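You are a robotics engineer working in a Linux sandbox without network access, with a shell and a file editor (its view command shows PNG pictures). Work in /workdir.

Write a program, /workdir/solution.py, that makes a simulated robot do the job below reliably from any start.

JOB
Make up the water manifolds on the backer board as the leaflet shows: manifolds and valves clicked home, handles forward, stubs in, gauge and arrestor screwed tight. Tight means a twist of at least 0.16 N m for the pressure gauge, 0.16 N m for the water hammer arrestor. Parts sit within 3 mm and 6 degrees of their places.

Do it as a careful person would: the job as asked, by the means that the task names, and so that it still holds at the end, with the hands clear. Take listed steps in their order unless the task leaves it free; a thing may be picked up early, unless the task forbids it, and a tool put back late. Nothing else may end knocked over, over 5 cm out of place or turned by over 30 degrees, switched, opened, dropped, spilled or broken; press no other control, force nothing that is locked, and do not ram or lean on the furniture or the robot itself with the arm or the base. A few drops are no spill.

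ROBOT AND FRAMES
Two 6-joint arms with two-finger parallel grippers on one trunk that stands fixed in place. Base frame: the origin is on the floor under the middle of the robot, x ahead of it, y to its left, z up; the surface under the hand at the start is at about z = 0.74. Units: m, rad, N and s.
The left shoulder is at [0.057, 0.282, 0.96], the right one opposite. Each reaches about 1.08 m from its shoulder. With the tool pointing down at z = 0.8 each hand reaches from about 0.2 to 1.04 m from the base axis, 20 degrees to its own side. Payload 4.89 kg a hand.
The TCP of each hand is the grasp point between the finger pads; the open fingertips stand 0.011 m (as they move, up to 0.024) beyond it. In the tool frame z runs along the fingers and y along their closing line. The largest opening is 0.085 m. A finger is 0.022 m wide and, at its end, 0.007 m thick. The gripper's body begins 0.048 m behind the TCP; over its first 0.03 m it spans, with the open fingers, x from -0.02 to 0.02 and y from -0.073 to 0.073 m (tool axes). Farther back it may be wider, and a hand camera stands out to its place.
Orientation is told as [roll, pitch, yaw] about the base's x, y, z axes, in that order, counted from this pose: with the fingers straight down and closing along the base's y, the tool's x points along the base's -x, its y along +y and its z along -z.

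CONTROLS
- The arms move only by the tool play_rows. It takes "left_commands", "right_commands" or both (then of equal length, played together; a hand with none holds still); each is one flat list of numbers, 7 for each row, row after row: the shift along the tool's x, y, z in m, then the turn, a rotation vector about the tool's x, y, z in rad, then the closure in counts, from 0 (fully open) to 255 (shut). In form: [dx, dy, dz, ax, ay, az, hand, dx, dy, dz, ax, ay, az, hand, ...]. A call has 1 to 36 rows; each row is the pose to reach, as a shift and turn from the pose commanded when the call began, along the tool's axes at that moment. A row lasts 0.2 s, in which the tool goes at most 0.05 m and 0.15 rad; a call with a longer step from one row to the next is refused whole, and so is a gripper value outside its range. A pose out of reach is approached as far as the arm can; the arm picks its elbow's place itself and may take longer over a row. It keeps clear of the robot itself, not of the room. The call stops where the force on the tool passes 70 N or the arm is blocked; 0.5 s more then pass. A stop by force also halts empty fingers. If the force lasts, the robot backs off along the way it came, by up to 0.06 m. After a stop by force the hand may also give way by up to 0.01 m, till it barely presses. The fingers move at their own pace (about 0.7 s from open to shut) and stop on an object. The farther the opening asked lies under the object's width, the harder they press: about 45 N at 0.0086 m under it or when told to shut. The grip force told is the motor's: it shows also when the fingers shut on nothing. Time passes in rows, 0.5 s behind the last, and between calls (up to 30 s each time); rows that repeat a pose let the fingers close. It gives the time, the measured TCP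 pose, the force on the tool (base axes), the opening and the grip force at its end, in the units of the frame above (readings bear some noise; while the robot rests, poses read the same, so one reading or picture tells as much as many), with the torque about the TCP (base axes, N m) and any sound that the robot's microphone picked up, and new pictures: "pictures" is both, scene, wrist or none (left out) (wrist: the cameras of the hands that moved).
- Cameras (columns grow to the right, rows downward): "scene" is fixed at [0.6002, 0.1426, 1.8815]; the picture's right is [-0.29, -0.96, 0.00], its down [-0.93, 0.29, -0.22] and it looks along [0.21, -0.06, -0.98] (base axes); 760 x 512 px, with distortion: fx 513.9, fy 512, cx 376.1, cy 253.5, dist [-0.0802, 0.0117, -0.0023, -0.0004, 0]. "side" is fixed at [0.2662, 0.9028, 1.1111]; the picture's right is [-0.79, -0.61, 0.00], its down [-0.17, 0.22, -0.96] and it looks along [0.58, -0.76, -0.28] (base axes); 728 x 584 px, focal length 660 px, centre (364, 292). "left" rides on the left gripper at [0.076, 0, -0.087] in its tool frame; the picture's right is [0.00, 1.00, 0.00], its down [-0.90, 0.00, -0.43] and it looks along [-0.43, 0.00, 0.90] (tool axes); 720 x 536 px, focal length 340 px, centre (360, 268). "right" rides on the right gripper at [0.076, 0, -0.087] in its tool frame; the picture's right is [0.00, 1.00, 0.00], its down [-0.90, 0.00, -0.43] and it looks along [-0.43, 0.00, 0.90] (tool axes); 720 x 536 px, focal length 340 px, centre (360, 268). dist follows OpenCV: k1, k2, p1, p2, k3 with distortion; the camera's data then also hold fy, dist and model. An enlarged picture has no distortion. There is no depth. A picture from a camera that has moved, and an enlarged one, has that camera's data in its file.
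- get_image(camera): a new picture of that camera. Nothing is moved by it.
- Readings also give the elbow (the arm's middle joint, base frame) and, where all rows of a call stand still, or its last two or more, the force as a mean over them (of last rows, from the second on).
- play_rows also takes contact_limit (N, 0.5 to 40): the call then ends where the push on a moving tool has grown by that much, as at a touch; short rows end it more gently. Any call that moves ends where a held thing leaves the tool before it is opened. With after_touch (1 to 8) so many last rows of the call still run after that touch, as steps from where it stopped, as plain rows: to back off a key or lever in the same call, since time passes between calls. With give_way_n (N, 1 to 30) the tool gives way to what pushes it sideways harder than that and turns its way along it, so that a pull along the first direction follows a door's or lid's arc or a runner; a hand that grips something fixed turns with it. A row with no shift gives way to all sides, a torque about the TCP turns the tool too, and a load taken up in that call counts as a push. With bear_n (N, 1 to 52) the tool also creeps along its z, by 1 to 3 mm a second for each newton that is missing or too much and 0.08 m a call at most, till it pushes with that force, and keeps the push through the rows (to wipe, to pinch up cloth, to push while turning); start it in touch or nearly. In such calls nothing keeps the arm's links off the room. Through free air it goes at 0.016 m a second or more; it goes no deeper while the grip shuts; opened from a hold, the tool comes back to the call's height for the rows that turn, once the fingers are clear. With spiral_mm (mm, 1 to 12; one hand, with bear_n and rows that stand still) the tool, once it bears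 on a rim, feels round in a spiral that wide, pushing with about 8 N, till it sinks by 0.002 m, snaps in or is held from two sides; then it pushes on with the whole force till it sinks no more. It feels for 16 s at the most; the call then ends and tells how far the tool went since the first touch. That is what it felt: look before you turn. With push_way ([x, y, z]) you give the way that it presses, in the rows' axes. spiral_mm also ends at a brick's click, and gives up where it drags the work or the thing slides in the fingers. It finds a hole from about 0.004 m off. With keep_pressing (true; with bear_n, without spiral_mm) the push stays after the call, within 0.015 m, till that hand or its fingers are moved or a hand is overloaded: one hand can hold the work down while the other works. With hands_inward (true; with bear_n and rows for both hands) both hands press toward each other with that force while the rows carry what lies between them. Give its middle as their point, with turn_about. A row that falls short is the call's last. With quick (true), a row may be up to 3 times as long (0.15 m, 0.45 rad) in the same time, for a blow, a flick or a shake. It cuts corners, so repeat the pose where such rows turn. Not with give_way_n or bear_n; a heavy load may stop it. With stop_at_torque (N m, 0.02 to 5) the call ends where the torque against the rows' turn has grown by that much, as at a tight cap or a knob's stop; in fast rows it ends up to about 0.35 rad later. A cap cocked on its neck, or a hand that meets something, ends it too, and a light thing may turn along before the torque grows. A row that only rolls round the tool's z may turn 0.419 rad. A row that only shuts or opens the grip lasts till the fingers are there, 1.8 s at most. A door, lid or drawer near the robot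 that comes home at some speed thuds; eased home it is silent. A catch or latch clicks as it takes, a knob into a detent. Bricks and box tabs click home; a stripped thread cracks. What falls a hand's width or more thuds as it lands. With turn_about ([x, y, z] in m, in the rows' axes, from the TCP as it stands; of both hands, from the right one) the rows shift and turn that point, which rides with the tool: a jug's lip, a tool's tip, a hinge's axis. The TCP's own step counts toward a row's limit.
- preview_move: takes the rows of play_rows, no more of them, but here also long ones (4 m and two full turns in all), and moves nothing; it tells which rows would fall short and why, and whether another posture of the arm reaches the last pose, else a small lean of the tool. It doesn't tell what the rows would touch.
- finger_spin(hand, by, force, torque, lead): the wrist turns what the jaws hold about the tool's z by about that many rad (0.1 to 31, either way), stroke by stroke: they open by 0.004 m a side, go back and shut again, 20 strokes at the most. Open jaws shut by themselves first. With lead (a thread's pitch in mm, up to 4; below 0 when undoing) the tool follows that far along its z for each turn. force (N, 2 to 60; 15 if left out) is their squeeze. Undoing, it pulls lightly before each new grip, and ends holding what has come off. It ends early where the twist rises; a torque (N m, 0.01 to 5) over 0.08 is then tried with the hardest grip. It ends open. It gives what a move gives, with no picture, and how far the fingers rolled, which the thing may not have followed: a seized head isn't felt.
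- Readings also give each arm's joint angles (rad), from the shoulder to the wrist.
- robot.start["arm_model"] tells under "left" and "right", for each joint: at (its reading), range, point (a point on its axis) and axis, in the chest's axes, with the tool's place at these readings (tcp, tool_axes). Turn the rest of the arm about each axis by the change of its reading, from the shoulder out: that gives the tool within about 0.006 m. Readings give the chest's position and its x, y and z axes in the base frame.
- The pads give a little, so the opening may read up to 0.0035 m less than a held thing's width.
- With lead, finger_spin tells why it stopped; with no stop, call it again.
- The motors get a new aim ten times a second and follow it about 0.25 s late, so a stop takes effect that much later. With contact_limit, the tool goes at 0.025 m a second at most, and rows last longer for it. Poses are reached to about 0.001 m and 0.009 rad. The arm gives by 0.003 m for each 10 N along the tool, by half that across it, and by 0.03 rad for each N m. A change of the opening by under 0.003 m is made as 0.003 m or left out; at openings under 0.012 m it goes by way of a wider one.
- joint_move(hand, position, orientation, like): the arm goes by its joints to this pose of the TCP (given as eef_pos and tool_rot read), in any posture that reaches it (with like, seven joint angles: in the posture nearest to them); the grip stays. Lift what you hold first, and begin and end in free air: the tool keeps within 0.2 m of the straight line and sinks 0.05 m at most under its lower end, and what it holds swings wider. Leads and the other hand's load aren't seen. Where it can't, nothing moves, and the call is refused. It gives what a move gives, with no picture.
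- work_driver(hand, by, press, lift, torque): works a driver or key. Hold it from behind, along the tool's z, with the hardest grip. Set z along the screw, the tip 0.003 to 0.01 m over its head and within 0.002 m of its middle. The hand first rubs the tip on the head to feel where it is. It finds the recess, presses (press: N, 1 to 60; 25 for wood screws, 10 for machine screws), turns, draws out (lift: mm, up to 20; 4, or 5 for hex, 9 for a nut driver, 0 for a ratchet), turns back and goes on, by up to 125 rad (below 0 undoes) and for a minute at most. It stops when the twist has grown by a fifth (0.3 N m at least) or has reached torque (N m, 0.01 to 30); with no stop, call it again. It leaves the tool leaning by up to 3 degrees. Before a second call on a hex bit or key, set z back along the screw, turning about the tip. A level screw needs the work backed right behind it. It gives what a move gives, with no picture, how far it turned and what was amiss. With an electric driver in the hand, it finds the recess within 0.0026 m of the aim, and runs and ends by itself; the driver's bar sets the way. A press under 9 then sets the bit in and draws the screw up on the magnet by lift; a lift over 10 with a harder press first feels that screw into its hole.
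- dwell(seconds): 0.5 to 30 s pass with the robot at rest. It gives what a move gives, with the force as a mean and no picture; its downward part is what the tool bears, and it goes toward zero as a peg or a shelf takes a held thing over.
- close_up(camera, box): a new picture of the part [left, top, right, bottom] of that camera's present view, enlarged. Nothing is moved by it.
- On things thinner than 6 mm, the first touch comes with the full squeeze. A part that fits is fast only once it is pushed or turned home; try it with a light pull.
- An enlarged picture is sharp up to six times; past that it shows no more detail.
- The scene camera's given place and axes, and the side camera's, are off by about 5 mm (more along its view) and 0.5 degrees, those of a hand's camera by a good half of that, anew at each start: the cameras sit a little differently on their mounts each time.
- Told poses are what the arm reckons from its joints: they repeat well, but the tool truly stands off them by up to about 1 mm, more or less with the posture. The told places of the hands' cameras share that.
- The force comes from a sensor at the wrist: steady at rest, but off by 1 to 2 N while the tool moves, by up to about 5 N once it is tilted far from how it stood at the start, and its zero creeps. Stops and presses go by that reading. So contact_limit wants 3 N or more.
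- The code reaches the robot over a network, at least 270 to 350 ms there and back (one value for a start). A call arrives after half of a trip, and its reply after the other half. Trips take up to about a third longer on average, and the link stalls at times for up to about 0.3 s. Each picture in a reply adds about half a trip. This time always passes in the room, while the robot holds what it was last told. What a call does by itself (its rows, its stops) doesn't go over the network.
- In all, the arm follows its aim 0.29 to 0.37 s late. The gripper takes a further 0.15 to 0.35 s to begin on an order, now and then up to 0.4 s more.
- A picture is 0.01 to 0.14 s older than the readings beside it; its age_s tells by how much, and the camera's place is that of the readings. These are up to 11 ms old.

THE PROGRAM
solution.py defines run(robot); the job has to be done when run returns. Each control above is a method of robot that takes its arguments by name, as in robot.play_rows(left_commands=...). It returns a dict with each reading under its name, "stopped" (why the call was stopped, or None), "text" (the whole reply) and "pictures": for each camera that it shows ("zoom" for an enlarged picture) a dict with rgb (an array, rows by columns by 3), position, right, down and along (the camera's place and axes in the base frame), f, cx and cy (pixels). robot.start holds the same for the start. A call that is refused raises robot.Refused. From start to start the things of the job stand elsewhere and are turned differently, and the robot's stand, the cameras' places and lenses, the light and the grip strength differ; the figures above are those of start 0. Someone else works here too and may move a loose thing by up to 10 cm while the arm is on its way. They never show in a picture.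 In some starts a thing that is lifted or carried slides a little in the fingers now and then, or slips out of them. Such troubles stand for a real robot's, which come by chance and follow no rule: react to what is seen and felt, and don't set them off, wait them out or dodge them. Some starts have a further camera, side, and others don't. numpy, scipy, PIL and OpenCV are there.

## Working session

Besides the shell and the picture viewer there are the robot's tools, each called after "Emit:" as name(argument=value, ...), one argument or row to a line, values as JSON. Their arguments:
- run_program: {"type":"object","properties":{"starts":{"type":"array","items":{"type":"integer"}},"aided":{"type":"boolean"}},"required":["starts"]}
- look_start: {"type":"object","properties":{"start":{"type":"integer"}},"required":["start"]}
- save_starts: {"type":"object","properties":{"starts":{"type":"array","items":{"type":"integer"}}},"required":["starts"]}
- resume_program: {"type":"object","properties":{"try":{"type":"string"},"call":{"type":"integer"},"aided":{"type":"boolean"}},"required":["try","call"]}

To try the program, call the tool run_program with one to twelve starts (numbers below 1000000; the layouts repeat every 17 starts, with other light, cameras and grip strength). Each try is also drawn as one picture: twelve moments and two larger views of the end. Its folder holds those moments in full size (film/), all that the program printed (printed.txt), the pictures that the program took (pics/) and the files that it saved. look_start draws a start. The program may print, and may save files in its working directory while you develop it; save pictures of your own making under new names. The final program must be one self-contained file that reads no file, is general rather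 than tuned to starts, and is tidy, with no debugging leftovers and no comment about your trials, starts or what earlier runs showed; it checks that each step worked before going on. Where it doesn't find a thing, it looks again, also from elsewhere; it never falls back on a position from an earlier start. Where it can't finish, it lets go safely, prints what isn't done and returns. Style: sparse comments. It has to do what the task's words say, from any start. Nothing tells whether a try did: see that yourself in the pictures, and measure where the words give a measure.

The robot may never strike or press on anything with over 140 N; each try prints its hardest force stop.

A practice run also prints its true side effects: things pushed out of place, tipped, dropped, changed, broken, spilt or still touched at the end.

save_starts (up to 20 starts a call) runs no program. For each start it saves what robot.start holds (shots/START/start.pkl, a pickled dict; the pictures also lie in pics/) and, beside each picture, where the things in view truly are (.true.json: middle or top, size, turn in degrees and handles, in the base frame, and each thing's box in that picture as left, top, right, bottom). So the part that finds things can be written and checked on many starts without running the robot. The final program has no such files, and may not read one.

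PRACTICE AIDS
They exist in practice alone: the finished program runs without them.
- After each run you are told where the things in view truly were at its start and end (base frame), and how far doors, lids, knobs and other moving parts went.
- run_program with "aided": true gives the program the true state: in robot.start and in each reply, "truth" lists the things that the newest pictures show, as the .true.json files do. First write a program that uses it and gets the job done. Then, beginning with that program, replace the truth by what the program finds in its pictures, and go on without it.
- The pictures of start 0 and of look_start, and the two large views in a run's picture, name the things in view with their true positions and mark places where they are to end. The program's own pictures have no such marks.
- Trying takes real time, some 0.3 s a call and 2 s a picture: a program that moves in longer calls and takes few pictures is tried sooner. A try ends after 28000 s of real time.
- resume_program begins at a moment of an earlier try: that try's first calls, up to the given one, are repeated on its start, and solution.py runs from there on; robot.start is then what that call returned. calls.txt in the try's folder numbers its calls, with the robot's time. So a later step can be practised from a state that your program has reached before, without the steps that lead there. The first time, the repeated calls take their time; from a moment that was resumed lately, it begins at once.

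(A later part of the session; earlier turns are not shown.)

```bash
cd /workdir; cat src/g_bench.py
```

```text
# ---------------------------------------------------------------- what is where, and getting about

DETOURS = ((0, 0), (0.03, 0), (0.06, 0), (0.1, 0.02), (0.04, 0.1), (0.15, 0.08), (0.1, 0.2), (0.25, 0.25))


class Seat:
    """Where a part belongs, in the board's frame, and the seat of the part that it goes on."""

    def __init__(self, kind, colour, x, z, host=None):
        self.kind, self.host, self.part, self.done = kind, host, None, False
        self.place = shift(np.array([INLET_END + x, ROW[colour], CLIP_FLOOR + z]) * MM)


def make_seats(kinds):
    """All seats, in the leaflet's order."""
    manifolds = {colour: Seat(kinds['manifold', colour], colour, 0, 0) for colour in (BLUE, RED)}
    screws = [Seat(kinds[key], colour, LENGTH[colour] - 30, BOSS_TOP + 1, manifolds[colour])
              for key, colour in (('arrestor', RED), ('gauge', BLUE))]
    outlets = [(colour, x) for colour in manifolds for x in OUTLETS[colour]]
    valves = [Seat(kinds['valve', colour], colour, x, 67, manifolds[colour]) for colour, x in outlets]
    stubs = [Seat(kinds['stub', colour], colour, x, 123, valve) for (colour, x), valve in zip(outlets, valves)]
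    return [*manifolds.values(), *screws, *valves, *stubs]


class Bench:
    def __init__(self, robot):
        self.robot, self.top = robot, 0.74
        self.arms = [Arm(robot, 'left'), Arm(robot, 'right')]
        self.kinds = make_kinds()
        self.board, self.leaflet, self.block = (Thing(self.kinds[key]) for key in ('board', 'leaflet', 'block'))
        self.seats = make_seats(self.kinds)
        self.parts = [Thing(seat.kind) for seat in self.seats]
        self.front, self.right, self.left = 0.4, -0.7, 0.7
        self.tints, self.scene_mount, self.bad_spots = {}, np.eye(4), []

    def things(self, *without):
        held = [arm.held for arm in self.arms]
        return [thing for thing in (self.board, self.leaflet, self.block, *self.parts)
                if thing.T is not None and thing not in without and thing not in held]

    def loose(self):
        return [part for part in self.parts if part.place is None]

    def missing(self):
        return [part for part in self.loose() if part.T is None]

    def open_seats(self, kind):
        return [self.board.T @ seat.place for seat in self.seats if seat.kind is kind and seat.part is None
                and self.board.T is not None and (seat.host is None or seat.host.part)]

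    def bodies(self, *without):
        return [thing.body for thing in self.things(*without)]

    def terrain(self, *without):
        return Terrain(self.things(*without), self.top, self.right - 0.055)

    def levelled(self, T):
        return shift([T[0, 3], T[1, 3], self.top]) @ turn(EZ, np.arctan2(T[1, 0], T[0, 0]))

    def move_board(self, T):
        self.board.T = self.levelled(T)
        for part in self.parts:
            if part.place is not None:
                part.T = self.board.T @ part.place

    def free_room(self, arm, tools, terrain, heights, width):
        """Clearance of the arm and of what it carries, which stays over the bench; and what is in reach."""
        points = np.vstack(gripper_points(round(width / MM)))
        room, reachable = arm_room(arm, tools, terrain)
        if arm.held:
            shape = arm.held.shape
            points = np.vstack([points, apply(arm.in_hand, np.vstack([shape.skin[:250], shape.corners[::5]]))])
            room = np.minimum(room, tools[:, 0, 3] - self.front - 0.04)
        return np.minimum(room, terrain.room(heights, apply(tools, points))), reachable

    def route(self, arm, goal, width):
        """The legs of a free way to the goal, as low and as direct as may be."""
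        terrain, ends = self.terrain(), np.array([arm.tool, goal])

        def detour(T, up, back):
            for more in (0, 0.02, 0.05, 0.1):
                via = shift(up * EZ - (back + more * (up > 0)) * unit((T[:3, 3] - arm.base) * [1, 1, 0])) @ T
                if arm.joints(via)[1] or not up:
                    break
            return via

        @functools.cache
        def leg(a, b, margin):
            heights = getattr(terrain, margin)
            least = np.minimum(self.free_room(arm, ends, terrain, heights, width)[0] - 1.5 * MM, 0)
            for straight in (True, False):
                path = arm.path(vias[a], vias[b], straight)
                near = norm(path[:, None, :3, 3] - ends[:, :3, 3], axis=2)
                room, reachable = self.free_room(arm, path, terrain, heights, width)
                if (room >= ((near < 0.045) * least).min(1)).all() and (reachable | (near < 0.02).any(1)).all():
                    return [path]
            return None

        vias = {(k, way): detour(ends[k], *way) for k in (0, 1) for way in DETOURS}
        for margin in ('ample', 'coarse'):
            for one, two in sorted(itertools.product(DETOURS, repeat=2), key=np.sum):
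                stops = list(dict.fromkeys([(0, DETOURS[0]), (0, one), (1, two), (1, DETOURS[0])]))
                if all(leg(a, b, margin) for a, b in zip(stops, stops[1:])):
                    return [leg(a, b, margin)[0] for a, b in zip(stops, stops[1:])]
        raise Setback(f'there is no free way for the {arm.name} hand')

    def travel(self, arm, goal, opening=None):
        if goal is not arm.home:
            self.park(self.arms[arm is self.arms[0]])
        for _ in range(3):
            legs = self.route(arm, goal, max(arm.width, opening or 0))
            stopped = arm.play([row for path in legs for row in paced(path, 0.7 if arm.held else 1)] + [goal], opening)
            far, turned = gap(arm.tool, goal)
            if stopped or far < 8 * MM and turned < 3 * DEG:
                break
        if far > 8 * MM or turned > 3 * DEG:
            raise Setback(f'the {arm.name} hand did not get there ({stopped})')

    def park(self, arm):
        if gap(arm.tool, arm.home)[0] > 0.02:
            self.travel(arm, arm.home)


# ---------------------------------------------------------------- looking

class Lookout(Bench):
    def enlarge(self, camera, picture, points, aim=np.eye(4)):
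        """An enlarged picture around these points, given how the camera has moved since `picture`."""
        local = apply(inv(aim @ camera_pose(picture)), points)
        local[:, 2] = np.maximum(local[:, 2], 0.02)
        lens = np.array([[picture['f'], 0, picture['cx']], [0, picture.get('fy', picture['f']), picture['cy']], EZ])
        uv = cv2.projectPoints(local, np.zeros(3), np.zeros(3), lens, picture.get('dist', np.zeros(5)))[0][:, 0]
        size = np.array(picture['rgb'].shape[1::-1])
        uv = np.clip(uv, 0, size)
        half = size / 2 * np.clip((np.ptp(uv, axis=0) / size).max(), 1 / 5, 1)
        middle = np.clip((uv.min(0) + uv.max(0)) / 2, half, size - half)
        corners = np.r_[middle - half, middle + half].round().astype(int).tolist()
        return self.robot.close_up(camera=camera, box=corners)['pictures']['zoom']

    def hand_view(self, arm, points, margin=0.015):
        points = (np.asarray(points)[:, None] + margin * np.vstack([np.eye(3), -np.eye(3)])).reshape(-1, 3)
        picture = self.enlarge(arm.name, arm.picture, points, arm.tool @ arm.camera @ inv(camera_pose(arm.picture)))
        view = View(picture, self.tints.get(arm.name), arm.mount)
        arm.camera_places.append(inv(arm.tool) @ view.told)
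        arm.tool = view.told @ inv(arm.told_camera)
        view.blockers = [(gripper_shape(round(arm.width / MM)), arm.tool)]
        if view.tint is None:
            view.tint = bench_tint([view], self.top, self.bodies())
        return view

    def scene_view(self):
        """The whole bench from the scene camera, in enlarged tiles, with both hands out of the way."""
        for arm in self.arms:
            self.park(arm)
        whole = self.robot.start['pictures']['scene']
        xs, ys = np.linspace(0.4, 1.15, 3), np.linspace(-0.72, 0.75, 5)
        tiles = [grid(xs[i:i + 2] + [-0.02, 0.02], ys[j:j + 2] + [-0.02, 0.02], self.top).reshape(-1, 3)
                 for i in range(2) for j in range(4)]
        bench = grid([0.35, 1.45], [-0.82, 0.82], self.top).reshape(-1, 3)
        local = apply(inv(camera_pose(whole)), bench)
        picture = stitched([self.enlarge('scene', whole, points) for points in (bench, *tiles)],
                           local[:, :2] / local[:, 2:], 1100)
        view = View(picture, None, self.scene_mount)
        view.tint = bench_tint([view], self.top, self.bodies())
        view.blockers = [(gripper_shape(round(arm.width / MM)), arm.tool) for arm in self.arms]
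        return view

    def go_and_look(self, arm, target, distance, heading=0, tilt=0):
        """Brings the hand's camera to look at a point; heading and tilt are wishes, counted from the arm's own."""
        headings, tilts, scales = (a.ravel() for a in np.meshgrid(
            np.arange(-180, 180, 15) * DEG, np.arange(-30, 61, 15) * DEG, [1, 1.25, 1.6]))
        tools = turn(EZ, headings) @ turn(EY, -tilts) @ DOWN
        aim = apply(arm.camera, np.outer(scales * distance, unit([0, -0.13, 1])))
        tools[:, :3, 3] = target - np.einsum('nij,nj->ni', tools[:, :3, :3], aim)
        terrain = self.terrain()
        room, reachable = self.free_room(arm, tools, terrain, terrain.ample, FULL_WIDTH)
        off = np.angle(np.exp(1j * (headings - np.arctan2(*(target - arm.base)[1::-1]) + arm.side * heading)))
        cost = np.where(reachable & (room > 0.01), abs(off) + abs(tilts - tilt) + scales, np.inf)
        if cost.min() == np.inf:
            raise Setback(f'the {arm.name} hand finds no place to look from')
        self.travel(arm, tools[cost.argmin()], FULL_WIDTH)

    def calibrate(self, arm):
        """Finds how the hand's camera really sits, from several views of the board. Gives the board's pose."""
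        board, views = self.board, []
        for heading, tilt in np.array([(0, 20), (70, -10), (0, -20), (-70, 10), (-140, -15)]) * DEG:
            self.go_and_look(arm, board.middle + 0.05 * arm.side * EY, 0.3, heading, tilt)
            views.append(self.hand_view(arm, apply(board.T, board.shape.corners)))
        tint, others = bench_tint(views, self.top, self.bodies()), self.bodies(board)
        for view in views:
            view.tint = tint
        T = board.kind.relocate(board.T, views[1:3], RESTING, others)[0]
        T, mount = fit_mount(board.shape, self.levelled(T), views, arm.mount, others)
        agreement = [board.kind.refine(T, [view], RESTING / 20, others)[1] for view in views]
        log('calibrate', arm.name, T[:3, 3] * 1e3, mount[:3, 3] * 1e3, rotvec(mount) / DEG, np.array(agreement))
        if np.sort(agreement)[1] < FOUND:
            raise Lost(board)
        arm.mount, self.tints[arm.name] = mount, tint
        return self.levelled(T)

    def get_bearings(self):
        """Calibrates both hand cameras, then the scene camera against them."""
        seen = self.board.T
        for arm in self.arms:
            if arm.name not in self.tints:
                T = self.calibrate(arm)
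                for thing in self.things():
                    thing.T = T @ inv(seen) @ thing.T
                scene = camera_pose(self.robot.start['pictures']['scene'])
                self.scene_mount, seen = inv(scene) @ T @ inv(seen) @ scene @ self.scene_mount, T

    def bench_area(self):
        return np.array([[self.front - 0.02, self.right - 0.02], [self.front + 0.75, self.left + 0.02]])

    def area_round(self, point, radius):
        return np.clip(point[:2] + np.array([[-radius], [radius]]), *self.bench_area())

    def find_board(self, view, area):
        """Looks for the board together with all that is mounted on it."""
        kind, mounted = self.board.kind, [part for part in self.parts if part.place is not None]
        if mounted:
            solids = list(zip(kind.shape.solids, kind.shape.stuff))
            solids += [(apply(part.place, corners), stuff) for part in mounted
                       for corners, stuff in zip(part.shape.solids, part.shape.stuff)]
            kind = Kind(kind.name, Shape(solids, 7), BLUE)
        for T, _ in kind.search(view, self.top, area, 1, self.bodies(self.board, *mounted)):
            self.move_board(T)
            return True
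        return False

    def find_parts(self, kind, count, view, area, fallen, known):
        """Up to `count` loose parts of a kind as (pose, sureness)."""
        ways, bodies = [(kind, self.top, None)], [thing.body for thing in known]
        if kind.sort == 'stub':
            ways = [(self.kinds['stub top', kind.stuff], self.top + BLOCK_TOP, None)] + ways * fallen
        found = []
        if fallen:
            terrain = Terrain(known, self.top, -np.inf)
            ways.append((kind, self.top, terrain))
            ways += [(self.kinds['fallen gauge'], self.top, terrain)] * (kind is self.kinds['gauge'])
            found = [kind.relocate(T, [view], ANYHOW, bodies) for T in self.open_seats(kind)]
            found = [(T, sure - 0.1) for T, sure in found if sure > SURE]
        for way, floor, terrain in ways:
            found += [(T, sure - 0.05 * bool(terrain)) for T, sure in way.search(view, floor, area, count, bodies, terrain)]
        best = []
        for T, sure in sorted(found, key=lambda pair: -pair[1]):
            if all(norm(apply(T, kind.shape.middle) - apply(U, kind.shape.middle)) > 0.025 for U, _ in best):
                best.append((T, sure))
        return best[:count]

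    def spot(self, view, area, fallen, least):
        """Looks for the missing parts in one view; gives the places of doubtful sightings."""
        if self.leaflet.T is None:
            self.leaflet.T = find_leaflet(view, self.top, self.bodies())
        doubts = []
        for kind in self.kinds.values():
            wanted = [part for part in self.missing() if part.kind is kind]
            found = self.find_parts(kind, len(wanted), view, area, fallen, self.things()) if wanted else []
            log('spot', kind.name, len(wanted), *[(T[:3, 3] * 1e3, sure) for T, sure in found]) if wanted else 0
            for T, sure in found:
                if sure > least:
                    wanted.sort(key=lambda part: 0.2 if part.handled is None else gap(part.handled, T)[0])
                    wanted.pop(0).seen_at(T)
                else:
                    doubts.append(apply(T, kind.shape.middle))
        self.place_block()
        return doubts

    def place_block(self):
        """Puts the block's holes under the stubs that stand in it."""
        stubs = [part for part in self.loose() if part.T is not None and part.kind.sort == 'stub'
                 and abs(part.T[2, 2]) > 0.96 and part.handled is None]
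        if len(stubs) >= 2:
            at = np.array([part.middle * [1, 1, 0] for part in stubs])
            poses = (shift(at)[:, None, None] @ turn(EZ, np.arange(90) * 2 * DEG)[:, None] @ shift(-HOLES)).reshape(-1, 4, 4)
            miss = norm(apply(poses, HOLES)[:, :, None] - at, axis=-1).min(1).clip(0, 0.02).sum(1)
            if self.block.T is not None:
                miss += 0.1 * norm(poses[:, :2, 3] - self.block.T[:2, 3], axis=1)
            self.block.T = self.levelled(poses[miss.argmin()])
            holes = apply(self.block.T, HOLES + STUB_HEIGHT * EZ)
            for part in stubs:
                off = norm(holes - part.middle, axis=1)
                if 5 * MM < off.min() < 20 * MM:
                    part.T = shift(holes[off.argmin()])

    def look_about(self, hints):
        """Hand camera views with their areas: first of the hinted places, then all over the bench."""
        stations = grid(self.front + np.array([0.12, 0.4]), np.linspace(self.left - 0.15, self.right + 0.15, 5), 0)
        stations = list(stations.swapaxes(0, 1).reshape(-1, 3))
        for points, heading, tilt in ((hints, 0, 15), (hints, 90, 0), (stations, 0, 15), (stations, 90, 0)):
            for point in points:
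                point = np.r_[point[:2], self.top]
                for arm in self.arms[::1 if point[1] > 0 else -1]:
                    try:
                        self.go_and_look(arm, point, 0.33, heading * DEG, tilt * DEG)
                    except Setback:
                        continue
                    yield self.hand_view(arm, [point], 0.3), self.area_round(point, 0.25)
                    break

    def survey(self, lost=()):
        """Checks what is known against the scene camera and looks for the rest, with the hands if need be."""
        view, first = self.scene_view(), self.board.T is None
        if first:
            self.front, self.right, self.left = find_edges(view, self.top)
        lost = list(lost)
        for thing in (self.board, *self.loose()):
            if thing.T is not None and thing not in lost:
                T, sure = thing.kind.refine(thing.T, [view], RESTING, self.bodies(thing, *lost))
                lost += [thing] * bool(sure < FOUND - 0.1 or gap(T, thing.T)[0] > 10 * MM)
        hints = [thing.middle for thing in lost if thing.T is not None]
        for part in set(lost) & set(self.loose()):
            part.T = None
        located = not (first or self.board in lost) or self.find_board(view, self.bench_area())
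        doubts = self.spot(view, self.bench_area(), False, LIKELY if first else SURE)
        if not first:
            doubts = self.spot(view, self.bench_area(), True, SURE)
        log('survey', [thing.name for thing in lost], [thing.name for thing in self.missing()], view=view, bodies=self.bodies(self.leaflet))
        if not located and not any(self.find_board(*sight) for sight in self.look_about(hints)):
            raise Stuck('the backer board is not found')
        self.get_bearings()
        if self.missing():
            for view, area in self.look_about(doubts + hints):
                self.spot(view, area, True, LIKELY)
                log('sweep', area.mean(0), [thing.name for thing in self.missing()], view=view, bodies=self.bodies(self.leaflet))
                if not self.missing():
                    break
```

```bash
cd /workdir; cat src/h_plan.py src/i_hands.py
```

```text
# ---------------------------------------------------------------- choosing how to move a part

HOVER, LIFT = 65 * MM, 45 * MM
PLAY, TIGHT_PLAY = 7 * MM, 3.5 * MM
MOST_LEAN = 62 * DEG
SEAT_LEAN = {'manifold': 32 * DEG, 'valve': 32 * DEG, 'stub': 47 * DEG, 'screw': 1 * DEG}
Move = collections.namedtuple('Move', 'cost arm tool width target final')


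@functools.cache
def grips(kind):
    """Tool poses in the part's frame that keep the hand clear of the rest of it, with widths and costs."""
    shape, found = kind.shape, []
    for hold in kind.holds:
        most = 180 if kind.sort == 'screw' else 90
        roll, tilt, depth = (a.ravel() for a in np.meshgrid(
            np.arange(hold.rolls) * 2 * np.pi / hold.rolls, np.arange(-most, most + 1, 15) * DEG,
            np.array([10, 7.5, 5.5, 3, 1]) * MM))
        width = hold.width * MM
        tools = (shift(np.array(hold.at) * MM) @ hold.frame @ turn(EZ, roll) @ turn(EY, tilt) @ DOWN
                 @ shift(np.outer(depth - fingertip(width), EZ)))
        cover = depth * abs(np.sin(tilt)) + 8.5 * MM * abs(np.cos(tilt))
        good = (cover > 2.9 * MM) & ((depth > 2 * MM) | (width < 0.02))
        for opening in (width + 4 * MM, width + 2 * PLAY):
            for points, least in zip(gripper_points(round(opening / MM)), (1 * MM, 4 * MM)):
                for k in np.flatnonzero(good):
                    at = apply(tools[k], points)
                    at = at[(abs(at - shape.middle) < np.ptp(shape.corners, axis=0) / 2 + least).all(1)]
                    good[k] = (shape.distance(at) > least).all()
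        cost = hold.cost + (10 * MM - depth) * 60 + 1.5 * (cover < 5.4 * MM) + (depth < 5 * MM) * (width > 0.02)
        if kind.sort == 'valve':
            cost += 0.5 * ramp(-tools[:, 1, 0], 0.5, -0.3)
        found.append((tools[good], np.full(good.sum(), width), cost[good]))
    return [np.concatenate(column) for column in zip(*found)]


def lean_cost(tools):
    slope = lean(tools @ DOWN)
    return np.where(slope < MOST_LEAN, slope + slope ** 2, np.inf)


def entry_room(tools, opening, terrain):
    """Clearance of the open hand on its way in."""
    return np.min([hand_room(tools @ shift(-back * HOVER * EZ), opening, terrain) for back in (0, 0.25, 0.5, 1)], axis=0)


def roomy(tool, width, terrain):
    """How wide the jaws may open round something of this width."""
    fits = entry_room(tool[None], width + 2 * PLAY, terrain)[0] > 0.5 * MM
    return width + 2 * (PLAY if fits else TIGHT_PLAY)


def strain(arm, tools, widths, terrain):
    """What it costs to take or leave a part at these tool poses; infinite where it cannot be done."""
    cost, widths = lean_cost(tools), np.broadcast_to(widths, len(tools))
    for back, up in ((0, 0), (HOVER, 0), (0, LIFT)):
        k = np.flatnonzero(cost < np.inf)
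        if len(k):
            room, reachable = arm_room(arm, shift(up * EZ) @ tools[k] @ shift(-back * EZ), terrain)
            cost[k] += np.where((room > 0) & reachable, 0.5 * ramp(room, 0.02, 0), np.inf)
    for width in np.unique(widths):
        for measure, play, lack in ((hand_room, 0, np.inf), (entry_room, TIGHT_PLAY, np.inf), (entry_room, PLAY, 1.5)):
            k = np.flatnonzero((cost < np.inf) & (widths == width))
            if len(k):
                room = measure(tools[k], width + 2 * play, terrain)
                cost[k] += np.where(room > 0.5 * MM, 0.2 * ramp(room, 5 * MM, 0), lack)
    q = arm.joints(tools)[0]
    slack = np.minimum(q - JOINT_LOW, JOINT_HIGH - q)
    return cost + 0.6 * ramp(slack, 0.45, 0).sum(-1) + 0.05 * abs(q[..., 5])


class Planner:
    """Finds a way to a seat: in one move, or by putting the part on the bench and gripping it anew."""

    def __init__(self, bench, part, seat, without=None):
        self.bench, self.part, self.kind = bench, part, part.kind
        self.terrain = bench.terrain(part, without)
        self.seats = seat @ turn(EZ, np.arange(24 if part.kind.round else 1) * 15 * DEG)
        if part.kind.sort == 'stub':
            self.seats = np.concatenate([self.seats, self.seats @ DOWN])
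        self.known = {}

    def takes(self, arm, T):
        key = arm.name, T.tobytes()
            tools, widths, costs = grips(self.kind)
            self.known[key] = costs + strain(arm, T @ tools, widths, self.terrain)

    def can_take(self, T):
        return any(self.takes(arm, T).min() < np.inf for arm in self.bench.arms)

    def move(self, source, targets, final=False):
        tools, widths, _ = grips(self.kind)
        moves = []
        for arm in self.bench.arms:
            take = self.takes(arm, source)
            target, k = (a.ravel() for a in np.meshgrid(np.arange(len(targets)), np.flatnonzero(take < np.inf)))
            ends = targets[target] @ tools[k]
            order = np.argsort(take[k] + lean_cost(ends))
            order = order[lean(ends[order] @ DOWN) < (SEAT_LEAN[self.kind.sort] if final else MOST_LEAN)]
            order = order[arm.joints(ends[order])[1]] if len(order) else order
            for n in range(0, min(len(order), 1200), 300):
                chunk = order[n:n + 300]
                cost = take[k[chunk]] + strain(arm, ends[chunk], widths[k[chunk]], self.terrain)
                if cost.min() < np.inf:
                    best = chunk[cost.argmin()]
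                    moves.append(Move(cost.min(), arm, source @ tools[k[best]], widths[k[best]],
                                      targets[target[best]], final))
                    break
        return min(moves, key=lambda move: move.cost, default=None)

    def stands(self, rest, near, away=0.0):
        """Batches of poses on the ten handiest free spots of the bench."""
        bench, terrain, shape = self.bench, self.terrain, self.part.shape
        spots = grid(np.arange(bench.front + 0.07, 1.0, 0.02), np.arange(bench.right + 0.08, bench.left - 0.08, 0.02),
                     bench.top).reshape(-1, 3)
        space = terrain.height(ndimage.distance_transform_edt(terrain.fine < bench.top + 5 * MM) * terrain.CELL, spots)
        for spot in bench.bad_spots:
            space = np.minimum(space, norm((spots - spot)[:, :2], axis=1) - 0.04)
        reach = np.min([norm((spots - arm.base)[:, :2], axis=1) for arm in bench.arms], axis=0)
        edge = np.min([spots[:, 0] - bench.front, spots[:, 1] - bench.right, bench.left - spots[:, 1]], axis=0)
        cost = (1.2 * ramp(space, 0.1, 0.03) + ramp(edge, 0.17, 0.05) + 8 * np.maximum(abs(reach - 0.66) - 0.1, 0)
                + norm(spots - near, axis=1) + norm(spots - self.seats[0, :3, 3], axis=1))
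        cost[(space < 0.035) | (norm(spots - near, axis=1) < away)] = np.inf
        outline, count = np.vstack([shape.corners, shape.skin[:200]]), 0
        while cost.min() < np.inf and count < 10:
            spot = spots[cost.argmin()]
            cost[norm(spots - spot, axis=1) < 0.07] = np.inf
            poses = shift(spot) @ turn(EZ, np.arange(24) * 15 * DEG) @ rest
            points = apply(poses, outline)
            free = (terrain.height(terrain.ample, points) < bench.top + 0.02) & (points[..., 0] > bench.front + 0.02)
            if free.all(1).any():
                count += 1
                yield poses[free.all(1)]

    def plan(self, source, legs):
        """The first move of a way with so many legs."""
        if legs == 1 or not self.can_take(source):
            return self.move(source, self.seats, True)
        rests = [self.kind.rests[0]]
        if legs > 2:
            rests = self.kind.rests + [self.kind.rested(LYING)] * (self.kind is self.bench.kinds['gauge'])
        for rest in rests:
            dead_ends = 0
            for poses in self.stands(rest, source[:3, 3]):
                for _ in range(3):
                    move = self.move(source, poses) if len(poses) and dead_ends < 24 // legs ** 2 + 4 else None
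                    if move is None:
                        break
                    if self.plan(move.target, legs - 1):
                        return move
                    dead_ends += 1
                    poses = poses[[gap(T, move.target)[1] > 40 * DEG for T in poses]]
        return None

    def aside(self):
        """A move that takes the part well away from where it is."""
        for rest in self.kind.rests[::-1]:
            for poses in self.stands(rest, self.part.middle, 0.15):
                move = self.move(self.part.T, poses)
                if move:
                    return move
        return None

    def put_down(self, arm):
        """A free spot for the part as it now sits in the hand."""
        T = arm.tool @ arm.in_hand
        for rest in (*(rest @ twin for rest in self.kind.rests for twin in self.kind.twins), self.kind.rested(T)):
            for poses in self.stands(rest, T[:3, 3]):
                if self.kind.round:
                    poses = (poses[:, None] @ turn(EZ, np.arange(12) * 30 * DEG)).reshape(-1, 4, 4)
                cost = strain(arm, poses @ inv(arm.in_hand), arm.width, self.terrain)
                if cost.min() < np.inf:
                    return poses[cost.argmin()]
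        raise Setback(f'there is no place to put the {self.part.name} down')


# ---------------------------------------------------------------- handling parts

class Hands(Lookout):
    def sight(self, arm, part):
        """Corrects a loose part's pose from a close look, searching round about if need be."""
        kind, others = part.kind, self.bodies(part)
        view = self.hand_view(arm, apply(part.T, part.shape.corners))
        T, sure = kind.relocate(part.T, [view], RESTING, others)
        if sure < SURE + 0.1:
            tilted = kind.relocate(T if sure > FOUND else part.T, [view], ANYHOW, others)
            T, sure = tilted if tilted[1] > sure + 0.06 else (T, sure)
        log('sight', part.name, sure, (apply(T, part.shape.middle) - part.middle) * 1e3, gap(kind.nearest(T, part.T), part.T)[1] / DEG, view=view, body=(part.shape, T))
        if sure < SURE:
            view = self.hand_view(arm, [part.middle], 0.15)
            for found in self.find_parts(kind, 1, view, self.area_round(part.middle, 0.15), True, self.things(part)):
                T, sure = found if found[1] > sure + 0.05 else (T, sure)
            log(' wide', sure, (apply(T, part.shape.middle) - part.middle) * 1e3, view=view, body=(part.shape, T))
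        if sure < FOUND:
            raise Lost(part)
        part.seen_at(T)

    def look_in_hand(self, arm, also=()):
        """Finds how the part sits in the fingers; gives the view."""
        part, kind = arm.held, arm.held.kind
        view = self.hand_view(arm, [*apply(arm.tool @ arm.in_hand, part.shape.corners), *also])
        expected = arm.tool @ arm.in_hand
        T, sure = kind.relocate(expected, [view], ANYHOW)
        if sure < SURE:
            slides = shift(grid(*[np.arange(-20, 21, 4) * MM] * 2, 0).reshape(-1, 3)[:, [0, 2, 1]])
            swings = about(15 * MM * EZ, turn(EY, np.arange(-75, 76, 7.5) * DEG))
            poses = (arm.tool @ slides[:, None] @ swings @ arm.in_hand).reshape(-1, 4, 4)
            scores = StuffMap(view, expected[:3, 3]).score(part.shape, poses)
            for k in np.argsort(-scores)[:40:10]:
                other = kind.refine(poses[k], [view], ANYHOW)
                T, sure = other if other[1] > sure + 0.03 else (T, sure)
        log('in hand', part.name, sure, arm.tool[:3, :3].T @ (apply(T, part.shape.middle) - apply(expected, part.shape.middle)) * 1e3, arm.tool[:3, :3].T @ rotvec(kind.nearest(T, expected) @ inv(expected)) / DEG, view=view, body=(part.shape, T))
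        if sure < FOUND:
            raise Setback(f'the {part.name} cannot be made out in the hand')
        arm.in_hand = inv(arm.tool) @ (T if kind.sort == 'screw' else kind.nearest(T, expected))
        view.blockers.append((part.shape, T))
        return view

    def reach_in(self, arm, part, tool):
        """Brings the open jaws from the hover pose round the part."""
        arm.glide(tool @ shift(-0.7 * HOVER * EZ))
        if arm.glide(tool, contact_limit=6):
            if gap(arm.tool, tool)[0] > 5 * MM:
                self.withdraw(arm)
                raise Lost(part, 'has something in the way')
            arm.play([arm.tool @ shift(-1.5 * MM * EZ)] * 2)

    def take(self, part, move):
        """Picks the part up; gives False if the look at it calls for another plan."""
        arm, before, terrain = move.arm, part.T, self.terrain(part)
        self.travel(arm, move.tool @ shift(-HOVER * EZ), roomy(move.tool, move.width, terrain))
        self.sight(arm, part)
        tool = (part.kind.nearest(part.T, before) if part.kind.round else part.T) @ inv(before) @ move.tool
        far, turned = gap(tool, move.tool)
        if far > 15 * MM or turned > 10 * DEG or hand_room(tool[None], arm.opening, terrain)[0] < -1 * MM:
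            return False
        self.reach_in(arm, part, tool)
        opening = arm.opening
        arm.grip(SHUT)
        log('grip', arm.width * 1e3, arm.force)
        if not -4 * MM < arm.width - move.width < 2.5 * MM:
            arm.grip(max(opening, arm.width + 2 * TIGHT_PLAY))
            self.withdraw(arm)
            raise Lost(part, 'was not between the fingers')
        arm.held, arm.in_hand = part, inv(arm.tool) @ part.T
        arm.glide(shift(LIFT * EZ) @ arm.tool, 0.5)
        return True

    def aimed(self, arm, target, height):
        """The tool pose that holds the part so high over the target."""
        return shift(height * EZ) @ arm.held.kind.nearest(target, arm.tool @ arm.in_hand) @ inv(arm.in_hand)

    def aim(self, arm, target, height):
        """Brings the part over the target, provided that the hand has room all the way down."""
        tools = np.array([self.aimed(arm, target, h) for h in (height, height / 2, 0)])
        terrain = self.terrain()
        room, reachable = arm_room(arm, tools, terrain)
        if min(room.min() + 0.015, hand_room(tools, arm.width, terrain).min() + 2 * MM) < 0 or not reachable.all():
            raise Setback(f'the {arm.held.name} sits badly in the hand')
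        arm.glide(tools[0], 0.4)

    def withdraw(self, arm):
        arm.glide(arm.tool @ shift(-HOVER * EZ), 0.5)

    def release(self, arm, width):
        part, arm.held = arm.held, None
        part.left_at(arm.tool @ arm.in_hand)
        arm.grip(roomy(arm.tool, width, self.terrain(part)))
        self.withdraw(arm)

    def stand(self, arm, target, seen=True):
        """Sets the held part down on the bench."""
        part = arm.held
        self.travel(arm, shift(30 * MM * EZ) @ target @ inv(arm.in_hand))
        if seen:
            self.look_in_hand(arm)
            self.aim(arm, target, 12 * MM)
        idle, height = arm.force, (arm.tool @ arm.in_hand)[2, 3] - target[2, 3]
        arm.creep(-(height + 6 * MM) * EZ)
        height = (arm.tool @ arm.in_hand)[2, 3] - target[2, 3]
        log('stand', height * 1e3, arm.force - idle)
        if seen and height > 6 * MM:
            self.bad_spots.append(target[:3, 3])
            arm.glide(shift(30 * MM * EZ) @ arm.tool, 0.5)
            raise Setback(f'something lies where the {part.name} was to stand')
        self.release(arm, arm.width)
        part.seen_at(target)
        self.sight(arm, part)
```

```bash
cd /workdir; cat src/j_job.py; cat exp/dev.py exp/full.py; cat tools/dry.py tmp/t15.py tmp/t12.py tools/fake.py tools/env.py tools/ed.py
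```

```text
# ---------------------------------------------------------------- the job

HOSTING = np.r_[0.3 * DEG, 0.3 * DEG, 2 * DEG, 4 * MM, 4 * MM, 1 * MM]
ENGAGED = {'manifold': 14 * MM, 'screw': 12 * MM, 'valve': 21 * MM, 'stub': 21 * MM}
TIGHT, PITCH = 0.26, 1.8


class Fitter(Hands):
    def next_move(self, seat):
        """The next move towards filling the seat, and the part to be moved; that may be one in the way."""
        goal = self.board.T @ seat.place
        parts = [part for part in self.loose() if part.kind is seat.kind and part.T is not None]
        planners = [Planner(self, part, goal) for part in parts]
        for legs in (1, 2, 3):
            moves = [(planner.plan(planner.part.T, legs), planner.part) for planner in planners]
            moves = [pair for pair in moves if pair[0]]
            if moves:
                return min(moves, key=lambda pair: pair[0].cost)
        for part in parts:
            others = [other for other in self.loose() if other is not part and other.T is not None]
            others.sort(key=lambda other: norm(other.middle - [part.middle, goal[:3, 3]], axis=1).min())
            for other in others[:3]:
                planner = Planner(self, part, goal, other)
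                if any(planner.plan(part.T, legs) for legs in (1, 2, 3)):
                    move = Planner(self, other, goal).aside()
                    if move:
                        return move, other
        raise Stuck(f'no {seat.kind.name} is found that the hands can take')

    def locate_seat(self, seat, view):
        """The seat's pose, from how the thing that it is on appears in this view."""
        host = seat.host.part if seat.host else self.board
        T, sure = host.kind.relocate(host.T, [view], HOSTING, self.bodies(host))
        log('host', host.name, sure, (T @ inv(host.T) @ self.board.T @ seat.place - self.board.T @ seat.place)[:3, 3] * 1e3, rotvec(T @ inv(host.T)) / DEG, view=view, body=(host.shape, T))
        if sure < FOUND:
            raise Lost(self.board)
        found = (T @ inv(host.T) @ self.board.T @ seat.place)[:3, 3]
        if seat.kind.sort != 'stub':
            self.move_board(T @ inv(host.T) @ self.board.T)
        goal = self.board.T @ seat.place
        return pose(goal[:3, :3], [*found[:2], goal[2, 3]])

    def proud(self, arm, goal):
        """How high the held part still is over its seat."""
        return arm.tool[2, 3] - self.aimed(arm, goal, 0)[2, 3]

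    def enter(self, arm, seat):
        """Lines the held part up by sight and lets it in as far as it goes with a light push."""
        sort, depth = seat.kind.sort, ENGAGED[seat.kind.sort]
        rim = depth - (2.5 if sort == 'screw' else 6) * MM
        for _ in range(3):
            for height in (16 * MM, 7 * MM):
                view = self.look_in_hand(arm, [(self.board.T @ seat.place)[:3, 3] - 0.05 * EZ])
                goal = self.locate_seat(seat, view)
                self.aim(arm, goal, depth + height)
            idle = arm.force
            log('over', (arm.tool - self.aimed(arm, goal, 0))[:3, 3] * 1e3)
            arm.creep(-(self.proud(arm, goal) + 4 * MM) * EZ)
            arm.bear(8 if sort == 'screw' else 14)
            log('entered', (arm.tool - self.aimed(arm, goal, 0))[:3, 3] * 1e3, arm.force - idle)
            if rim < self.proud(arm, goal) < depth + 5 * MM:
                arm.unload(idle)
                arm.bear(10, 3, spiral_mm=4)
                log('spiral', (arm.tool - self.aimed(arm, goal, 0))[:3, 3] * 1e3, arm.force - idle)
            if self.proud(arm, goal) < rim:
                return goal, idle
            arm.unload(idle)
            arm.glide(self.aimed(arm, goal, LIFT), 0.4)
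        raise Setback(f'the {seat.kind.name} does not go in')

    def comes_off(self, arm):
        """Tries the held part with a light pull, and lifts it clear if it follows."""
        if arm.creep(12 * MM * EZ, 6):
            arm.glide(shift(-1.5 * MM * EZ) @ arm.tool)
            return False
        arm.glide(shift(LIFT * EZ) @ arm.tool, 0.3)
        return True

    def screw_down(self, arm, goal):
        """Turns the held part until it is tight. One that binds too early is taken off again."""
        wanted, rolled = self.proud(arm, goal) / (PITCH * MM) * 2 * np.pi, 0
        for _ in range(2):
            stopped = arm.call(self.robot.finger_spin, hand=arm.name, by=16, force=25, torque=TIGHT, lead=PITCH)
            rolled += arm.reply['fingers rolled']
            if stopped:
                break
        log('screwed', wanted, rolled, stopped, arm.heard)
        if stopped and rolled < wanted - 2.5 * np.pi:
            arm.call(self.robot.finger_spin, hand=arm.name, by=-rolled - 4, force=40, lead=-PITCH)
            arm.grip(SHUT)
            if self.comes_off(arm):
                raise Setback(f'the {arm.held.name} bound on its thread')
        return 'twist' in str(stopped)

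    def click_in(self, arm, goal, idle):
        """Pushes the held part home as hard as the grip allows. A valve that meets no catch is upside down."""
        if arm.held.kind.sort == 'valve' and 'snap' not in arm.heard and self.proud(arm, goal) < 3.3 * MM:
            arm.bear(24)
            arm.unload(idle)
            if 'snap' not in arm.heard and self.comes_off(arm):
                arm.in_hand = arm.in_hand @ DOWN
                raise Setback(f'the {arm.held.name} was upside down')
        for force in (24, 31):
            if 'snap' not in arm.heard:
                arm.bear(force)
                log('bear', force, (arm.tool - self.aimed(arm, goal, 0))[:3, 3] * 1e3, arm.force - idle)
        arm.unload(idle)
        return 'snap' in arm.heard

    def press_home(self, arm, part):
        """Presses a part that has not clicked yet from above, with the fingertips."""
        top, opening = [0, 0, 32], 13 * MM
        if part.kind.sort == 'manifold':
            top, opening = [LENGTH[part.kind.stuff] / 2 - 5, 0, OUTLET_TOP], SHUT
        heading, tilt = (a.ravel() for a in np.meshgrid(np.arange(24) * 15 * DEG, np.arange(-30, 31, 10) * DEG))
        tips = np.outer(np.sign(tilt), -8.5 * MM * EX) + fingertip(opening) * EZ
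        tools = shift(apply(part.T, np.array(top) * MM)) @ turn(EZ, heading) @ turn(EY, tilt) @ DOWN @ shift(-tips)
        cost = strain(arm, shift(10 * MM * EZ) @ tools, opening, self.terrain(part)) + abs(tilt)
        self.travel(arm, shift(25 * MM * EZ) @ tools[cost.argmin()], opening)
        arm.play([arm.tool] * 2)
        idle = arm.force
        arm.creep(-30 * MM * EZ)
        for force in (38, 46, 52):
            if 'snap' not in arm.heard:
                arm.bear(force)
                log('press', force, (arm.tool - tools[cost.argmin()])[:3, 3] * 1e3, arm.force - idle)
        arm.unload(idle)
        self.withdraw(arm)
        return 'snap' in arm.heard

    def inspect(self, arm, seat):
        """How the part sits: its pose, and its distance and turn from its place."""
        part, views = seat.part, []
        for again in (False, True):
            if again:
                self.go_and_look(arm, part.middle, 0.2, 45 * DEG, 45 * DEG)
            views.append(self.hand_view(arm, apply(part.T, part.shape.corners), 0.025))
            T, sure = part.kind.relocate(part.T, views, ANYHOW, self.bodies(part))
            T = part.kind.nearest(T, part.T)
            off, turned = norm(apply(T, part.shape.middle) - part.middle), gap(T, part.T)[1]
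            log('SEATED', part.name, sure, (apply(T, part.shape.middle) - part.middle) * 1e3, rotvec(T @ inv(part.T)) / DEG, view=views[-1], body=(part.shape, T))
            if sure > LIKELY and off < 3.5 * MM and turned < 4 * DEG:
                break
        return T, (off if sure > FOUND else np.inf), turned

    def set_handle(self, arm, part, T):
        """Turns a seated valve, seen at T, until its handle faces forward."""
        hold = T @ inv(arm.in_hand)
        self.travel(arm, hold @ shift(-HOVER * EZ), roomy(hold, 27 * MM, self.terrain(part)))
        self.reach_in(arm, part, hold)
        opening = arm.opening
        arm.grip(SHUT)
        yaw = rotvec(part.T @ inv(T))[2]
        arm.glide(about(part.T[:3, 3], turn(EZ, yaw)) @ arm.tool, 0.1, stop_at_torque=0.5)
        arm.grip(opening)
        self.withdraw(arm)

    def mount(self, arm, seat, target):
        part, sort, width = arm.held, seat.kind.sort, arm.width
        self.travel(arm, shift(LIFT * EZ) @ target @ inv(arm.in_hand))
        arm.heard = ''
        goal, idle = self.enter(arm, seat)
        if sort in ('manifold', 'valve'):
            fast = self.click_in(arm, goal, idle)
        else:
            arm.unload(idle)
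            fast = sort == 'stub' or self.screw_down(arm, goal)
        self.release(arm, width)
        seat.part, part.place = part, inv(self.board.T) @ goal
        self.move_board(self.board.T)
        T, off, turned = self.inspect(arm, seat)
        if not fast and off < 10 * MM and sort != 'screw':
            fast = self.press_home(arm, part)
            T, off, turned = self.inspect(arm, seat)
        if fast and sort == 'valve' and off < np.inf and turned > 4 * DEG:
            self.set_handle(arm, part, T)
            T, off, turned = self.inspect(arm, seat)
        seat.done = fast and off < 5 * MM and turned < 6 * DEG
        if not seat.done and (sort == 'stub' or not fast):
            seat.part = part.place = None
            raise Lost(part, 'does not sit right')

    def advance(self, seat):
        """One move towards filling the seat."""
        move, part = self.next_move(seat)
        log('move', part.name, move.arm.name, move.cost, lean(move.tool @ DOWN) / DEG, part.middle * 1e3, 'final' if move.final else move.target[:3, 3] * 1e3)
        if self.take(part, move):
            if move.final:
                self.mount(move.arm, seat, move.target)
            else:
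                self.stand(move.arm, move.target)

    def empty_hands(self):
        """Puts down whatever the hands hold; gives the things that were lost on the way."""
        lost = []
        for arm in self.arms:
            if arm.held:
                try:
                    self.stand(arm, Planner(self, arm.held, arm.tool).put_down(arm), seen=False)
                except Lost as loss:
                    lost.append(loss.thing)
        return lost

    def work(self):
        lost, unsure = [], True
        for seat in self.seats:
            patience = 30
            while patience > 0 and not seat.part and (seat.host is None or seat.host.part):
                patience -= 1
                try:
                    if unsure:
                        lost += self.empty_hands()
                        self.survey(lost)
                        lost, unsure = [], False
                    self.advance(seat)
                except Setback as setback:
                    log('SETBACK', setback)
                    lost, unsure = lost + [setback.thing] if isinstance(setback, Lost) else lost, True
                    patience -= 10 if isinstance(setback, Stuck) else 1

    def finish(self):
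        for _ in range(3):
            try:
                self.empty_hands()
                for arm in self.arms:
                    self.park(arm)
                break
            except Setback as setback:
                print(f'While clearing the hands: {setback}.')


def run(robot):
    fitter = Fitter(robot)
    fitter.work()
    fitter.finish()
    undone = [seat.kind.name for seat in fitter.seats if not seat.done]
    print('Not done: ' + ', '.join(undone) if undone else 'Done.')


import pickle, traceback
np.set_printoptions(precision=2,suppress=True,linewidth=200)
_n=[0]
def _f(x):
    if isinstance(x,(float,np.floating)): return f'{x:.4g}'
    if isinstance(x,tuple): return '('+' '.join(_f(y) for y in x)+')'
    return str(x)
def log(*a,view=None,body=None,bodies=()):
    tag=''
    if view is not None:
        _n[0]+=1; tag=f'[{_n[0]}]'
        im=np.clip(view.levels[0],0,255).astype(np.uint8).copy()
        bl,view.blockers=view.blockers,view.blockers[:1]
        for shape,T in ([body] if body else [])+list(bodies):
            at=outline(shape,T,view,(),700)[0]
            for u,v in view.project(at).round().astype(int): cv2.circle(im,(int(u),int(v)),1,(0,255,0),-1)
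        view.blockers=bl
        cv2.imwrite(f'v{_n[0]:03d}.jpg',im[...,::-1],[1,80])
    print(f'{_clock():.0f}',*[_f(x) for x in a],tag,flush=True)
_arms=[]
_init=Arm.__init__
def _i(s,*a): _init(s,*a); _arms.append(s)
Arm.__init__=_i
def _clock(): return max([a.reply.get('time_s',0) for a in _arms] or [0])

class Counter:
    def __init__(s,r,n=0): s.r,s.n,s.start,s.Refused=r,n,r.start,r.Refused
    def __getattr__(s,k):
        f=getattr(s.r,k)
        def g(**kw):
            s.n+=1
            try: out=f(**kw)
            except s.Refused as e: print('REFUSED',k,str(e)[:200]); raise
            odd=[l[:150] for l in out['text'].split('\n') if l and not l.startswith(('left_','right_','chest','time_s','left j','right j','pictures','zoom')) and 'as much as was asked' not in l] if k!='close_up' else []
            if odd: print('   >',k,odd,flush=True)
            return out
        return g
def _meta(p): return {k:(v.shape if k=='rgb' else v) for k,v in p.items()}
def _unmeta(p): return {k:(np.zeros(v,np.uint8) if k=='rgb' else v) for k,v in p.items()}
def checkpoint(b):
    s=dict(n=b.robot.n,pictures={k:_meta(p) for k,p in b.robot.start['pictures'].items()},
      arms=[{k:getattr(a,k) for k in('mount','opening','base')}|{'camera_places':[a.told_camera]} for a in b.arms],
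      things=[{k:v for k,v in vars(t).items() if k not in('kind','shape','name','columns','host')} for t in(b.board,b.leaflet,b.block,*b.parts)],
      bench={k:v for k,v in vars(b).items() if k in('front','right','left','tints','scene_mount','top','done')})
    pickle.dump(s,open(f'state{s["n"]:04d}.pkl','wb')); print('checkpoint',s['n'])
def restore(cls,robot):
    import base64,zlib
    s=pickle.loads(zlib.decompress(base64.b64decode(STATE)))
    r=Counter(robot,s['n']); r.start=dict(robot.start,pictures={k:_unmeta(p) for k,p in s['pictures'].items()})
    b=cls(r)
    for a,d in zip(b.arms,s['arms']): vars(a).update(d)
    for t,d in zip((b.board,b.leaflet,b.block,*b.parts),s['things']): vars(t).update(d)
    vars(b).update(s['bench']); return b
STATE=None


_run=run
def run(robot):
    try:
        _run(Counter(robot))
    except Exception:
        traceback.print_exc(file=__import__('sys').stdout)
exec(open('/workdir/tools/env.py').read())
class Dry(Fitter):
    """perfect senses"""
    verbose=False
    def survey(s,lost=()):
        for a in s.arms: s.park(a)
        if 'left' not in s.tints:
            for arm in s.arms:
                for heading, tilt in np.array([(0, 20), (70, -10), (0, -20), (-70, 10), (-140, -15)]) * DEG:
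                    s.go_and_look(arm, s.board.middle + 0.05 * arm.side * EY, 0.3, heading, tilt)
                s.tints[arm.name]=1
    def sight(s,arm,part): part.seen_at(part.T)
    def look_in_hand(s,arm,also=()):
        n=s.rng.normal(size=6)*[.005,.03,.005,.001,.0002,.001]*s.noise
        if not getattr(arm,'looked',False): arm.in_hand=shift(n[3:])@spin(n[:3])@arm.in_hand; arm.looked=True
    def locate_seat(s,seat,view): return s.board.T@seat.place
    def take(s,part,move):
        s.robot.block=move.width; move.arm.looked=False; r=Fitter.take(s,part,move); return r
    def enter(s,arm,seat):
        goal=s.board.T@seat.place; s.look_in_hand(arm)
        for h in (16,7): s.aim(arm,goal,ENGAGED[seat.kind.sort]+h*MM)
        arm.glide(s.aimed(arm,goal,0)); return goal,arm.force
    def click_in(s,*a): return True
    def screw_down(s,*a): return True
    def inspect(s,arm,seat): return seat.part.T,0,0
def creep(s,offset,limit=4): s.glide(shift(offset+6*MM*EZ)@s.tool)
Arm.creep=creep
_pr=Replay.play_rows
def pr(s,**kw):
    out=_pr(s,**kw)
    for h in('left','right'):
        if h+'_commands' in kw: out[h+'_width']=s.state[h+'_width']=max(out[h+'_width'],getattr(s,'block',0))
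    out['stopped']=None; return out
Replay.play_rows=pr
def dry(s,noise=1,seed=0):
    b=lay(s,Dry,False); b.rng=np.random.default_rng(seed); b.noise=noise
    for t in things(s):
        if t['name']=='cold manifold' and b.parts[0].T is None: b.parts[0].T=shift([*t['centre'][:2],.74])@turn(EZ,t['yaw']*DEG)@b.parts[0].kind.rests[0]
    return b
exec(open('tools/dry.py').read())
def log(*a,**k):
    global out
    if a[0]=='move': out+=f" {a[1].split()[-1][:3]}{a[2][0].upper()}{a[3]:.1f}"+('!' if isinstance(a[-1],str) else '')
    if a[0]=='SETBACK': out+=f' <<{a[1]}>>'
for s in map(int,sys.argv[1:]):
    out=''; t=time.time(); b=dry(s); b.work(); b.finish()
    print(s,f'{time.time()-t:.0f}s',f'{b.robot.t:.0f}',sum(not x.done for x in b.seats),out[:900],flush=True)
exec(open('tools/env.py').read())
for s in map(int,sys.argv[1:]):
    b=Fitter(Replay(start(s),tiles(s))); b.sweep=lambda *a:None; t=time.time()
    sures={}
    def log(*a,**k):
        if a[0]=='spot':
            for p,su in a[3:]: sures[tuple(p.round(3))]=su
    b.survey(); out=f'{s} {time.time()-t:.0f}s '
    pickle.dump([(t.T) for t in (b.board,b.leaflet,b.block,*b.parts)]+[(b.front,b.right,b.left)],open(f'tmp/lay{s}.pkl','wb'))
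    tr=things(s)
    for th in (b.board,b.leaflet,*b.parts):
        if th.T is None: out+=f' MISSING {th.name};'; continue
        if th.kind.sort=='stub' and abs(th.middle[2]-.797)>.003: out+=' BADSTUB'
        if th.kind.sort=='stub': out+=f" {sures[tuple((th.T[:3,3]*1e3).round(3))]:.2f}"
        if th.kind.sort in('screw','manifold'): out+=f" <{sures[tuple((th.T[:3,3]*1e3).round(3))]:.2f}>"
        if th.kind.sort=='valve':
            x=min((x for x in tr if 'valve' in x['name']),key=lambda x:norm(np.array(x['centre'])-th.middle))
            h=-th.T[:3,1]; d=(np.degrees(np.arctan2(h[1],h[0]))-x['yaw']+180)%360-180 if 'yaw' in x else x
            out+='' if abs(d)>176 else f' BADVALVE {d}'
    print(out,flush=True)
import pickle
class Replay:
    """serves recorded close-ups; kinematic arms"""
    class Refused(Exception): pass
    def __init__(s,start,pics=()):
        s.start=start; s.pics=list(pics); s.state={k:v for k,v in start.items() if k not in('pictures','arm_model')}; s.t=0
    def close_up(s,camera,box): return {'pictures':{'zoom':s.pics.pop(0)}}
    def play_rows(s,**kw):
        for h in('left','right'):
            if h+'_commands' in kw:
                rows=np.array(kw[h+'_commands']).reshape(-1,7); assert len(rows)<=36
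                D=shift(rows[:,:3])@spin(rows[:,3:6]); st=inv(np.concatenate([np.eye(4)[None],D[:-1]]))@D
                assert norm(st[:,:3,3],axis=1).max()<.05 and norm(rotvec(st),axis=1).max()<.15
                T=pose(Rotation.from_euler('xyz',s.state[h+'_tool_rot']).as_matrix(),s.state[h+'_eef_pos'])@DOWN@D[-1]
                s.state[h+'_eef_pos']=T[:3,3]; s.state[h+'_tool_rot']=Rotation.from_matrix((T@DOWN)[:3,:3]).as_euler('xyz')
                s.state[h+'_width']=.085*(1-rows[-1,6]/255); s.t+=.2*len(rows)+.9
        return dict(s.state)
RUNS={0:'004',12:'004',13:'004',8:'006',3:'006',5:'006'}
def tiles(s):
    run=RUNS.get(s,'016')
    L=pickle.load(open(f'/workdir/runs/{run}_start{s}/log.pkl','rb'))
    return [l[3] for l in L if l[0]=='tile'] if run=='004' else [p[1] for p in L['pics']]
def lay(s,cls=None,pics=True):
    b=(cls or Fitter)(Replay(start(s),tiles(s) if pics else ())); L=pickle.load(open(f'/workdir/tmp/lay{s}.pkl','rb'))
    for t,T in zip((b.board,b.leaflet,b.block,*b.parts),L): t.T=T
    b.front,b.right,b.left=L[-1]; return b
import sys,pickle,time,glob; sys.path.insert(0,'/workdir/tools')
from truth import *
for f in sorted(glob.glob('/workdir/src/[a-j]_*.py'))+['/workdir/tools/dbg.py','/workdir/tools/fake.py']: exec(compile(open(f).read(),f,'exec'))
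def log(*a,**k): pass
class F:
    def __init__(s,n):
        import glob; s.p=glob.glob(f'/workdir/src/{n}_*.py')[0] if len(n)==1 else '/workdir/'+n; s.s=open(s.p).read()
    def __call__(s,a,b):
        assert s.s.count(a)>=1,('missing',a); assert s.s.count(a)==1,('many',a); s.s=s.s.replace(a,b); open(s.p,'w').write(s.s); return s
    def cut(s,a,b,new):
        i=s.s.index(a); j=s.s.index(b,i+1) if b else len(s.s); s.s=s.s[:i]+new+s.s[j:]; open(s.p,'w').write(s.s); return s
```

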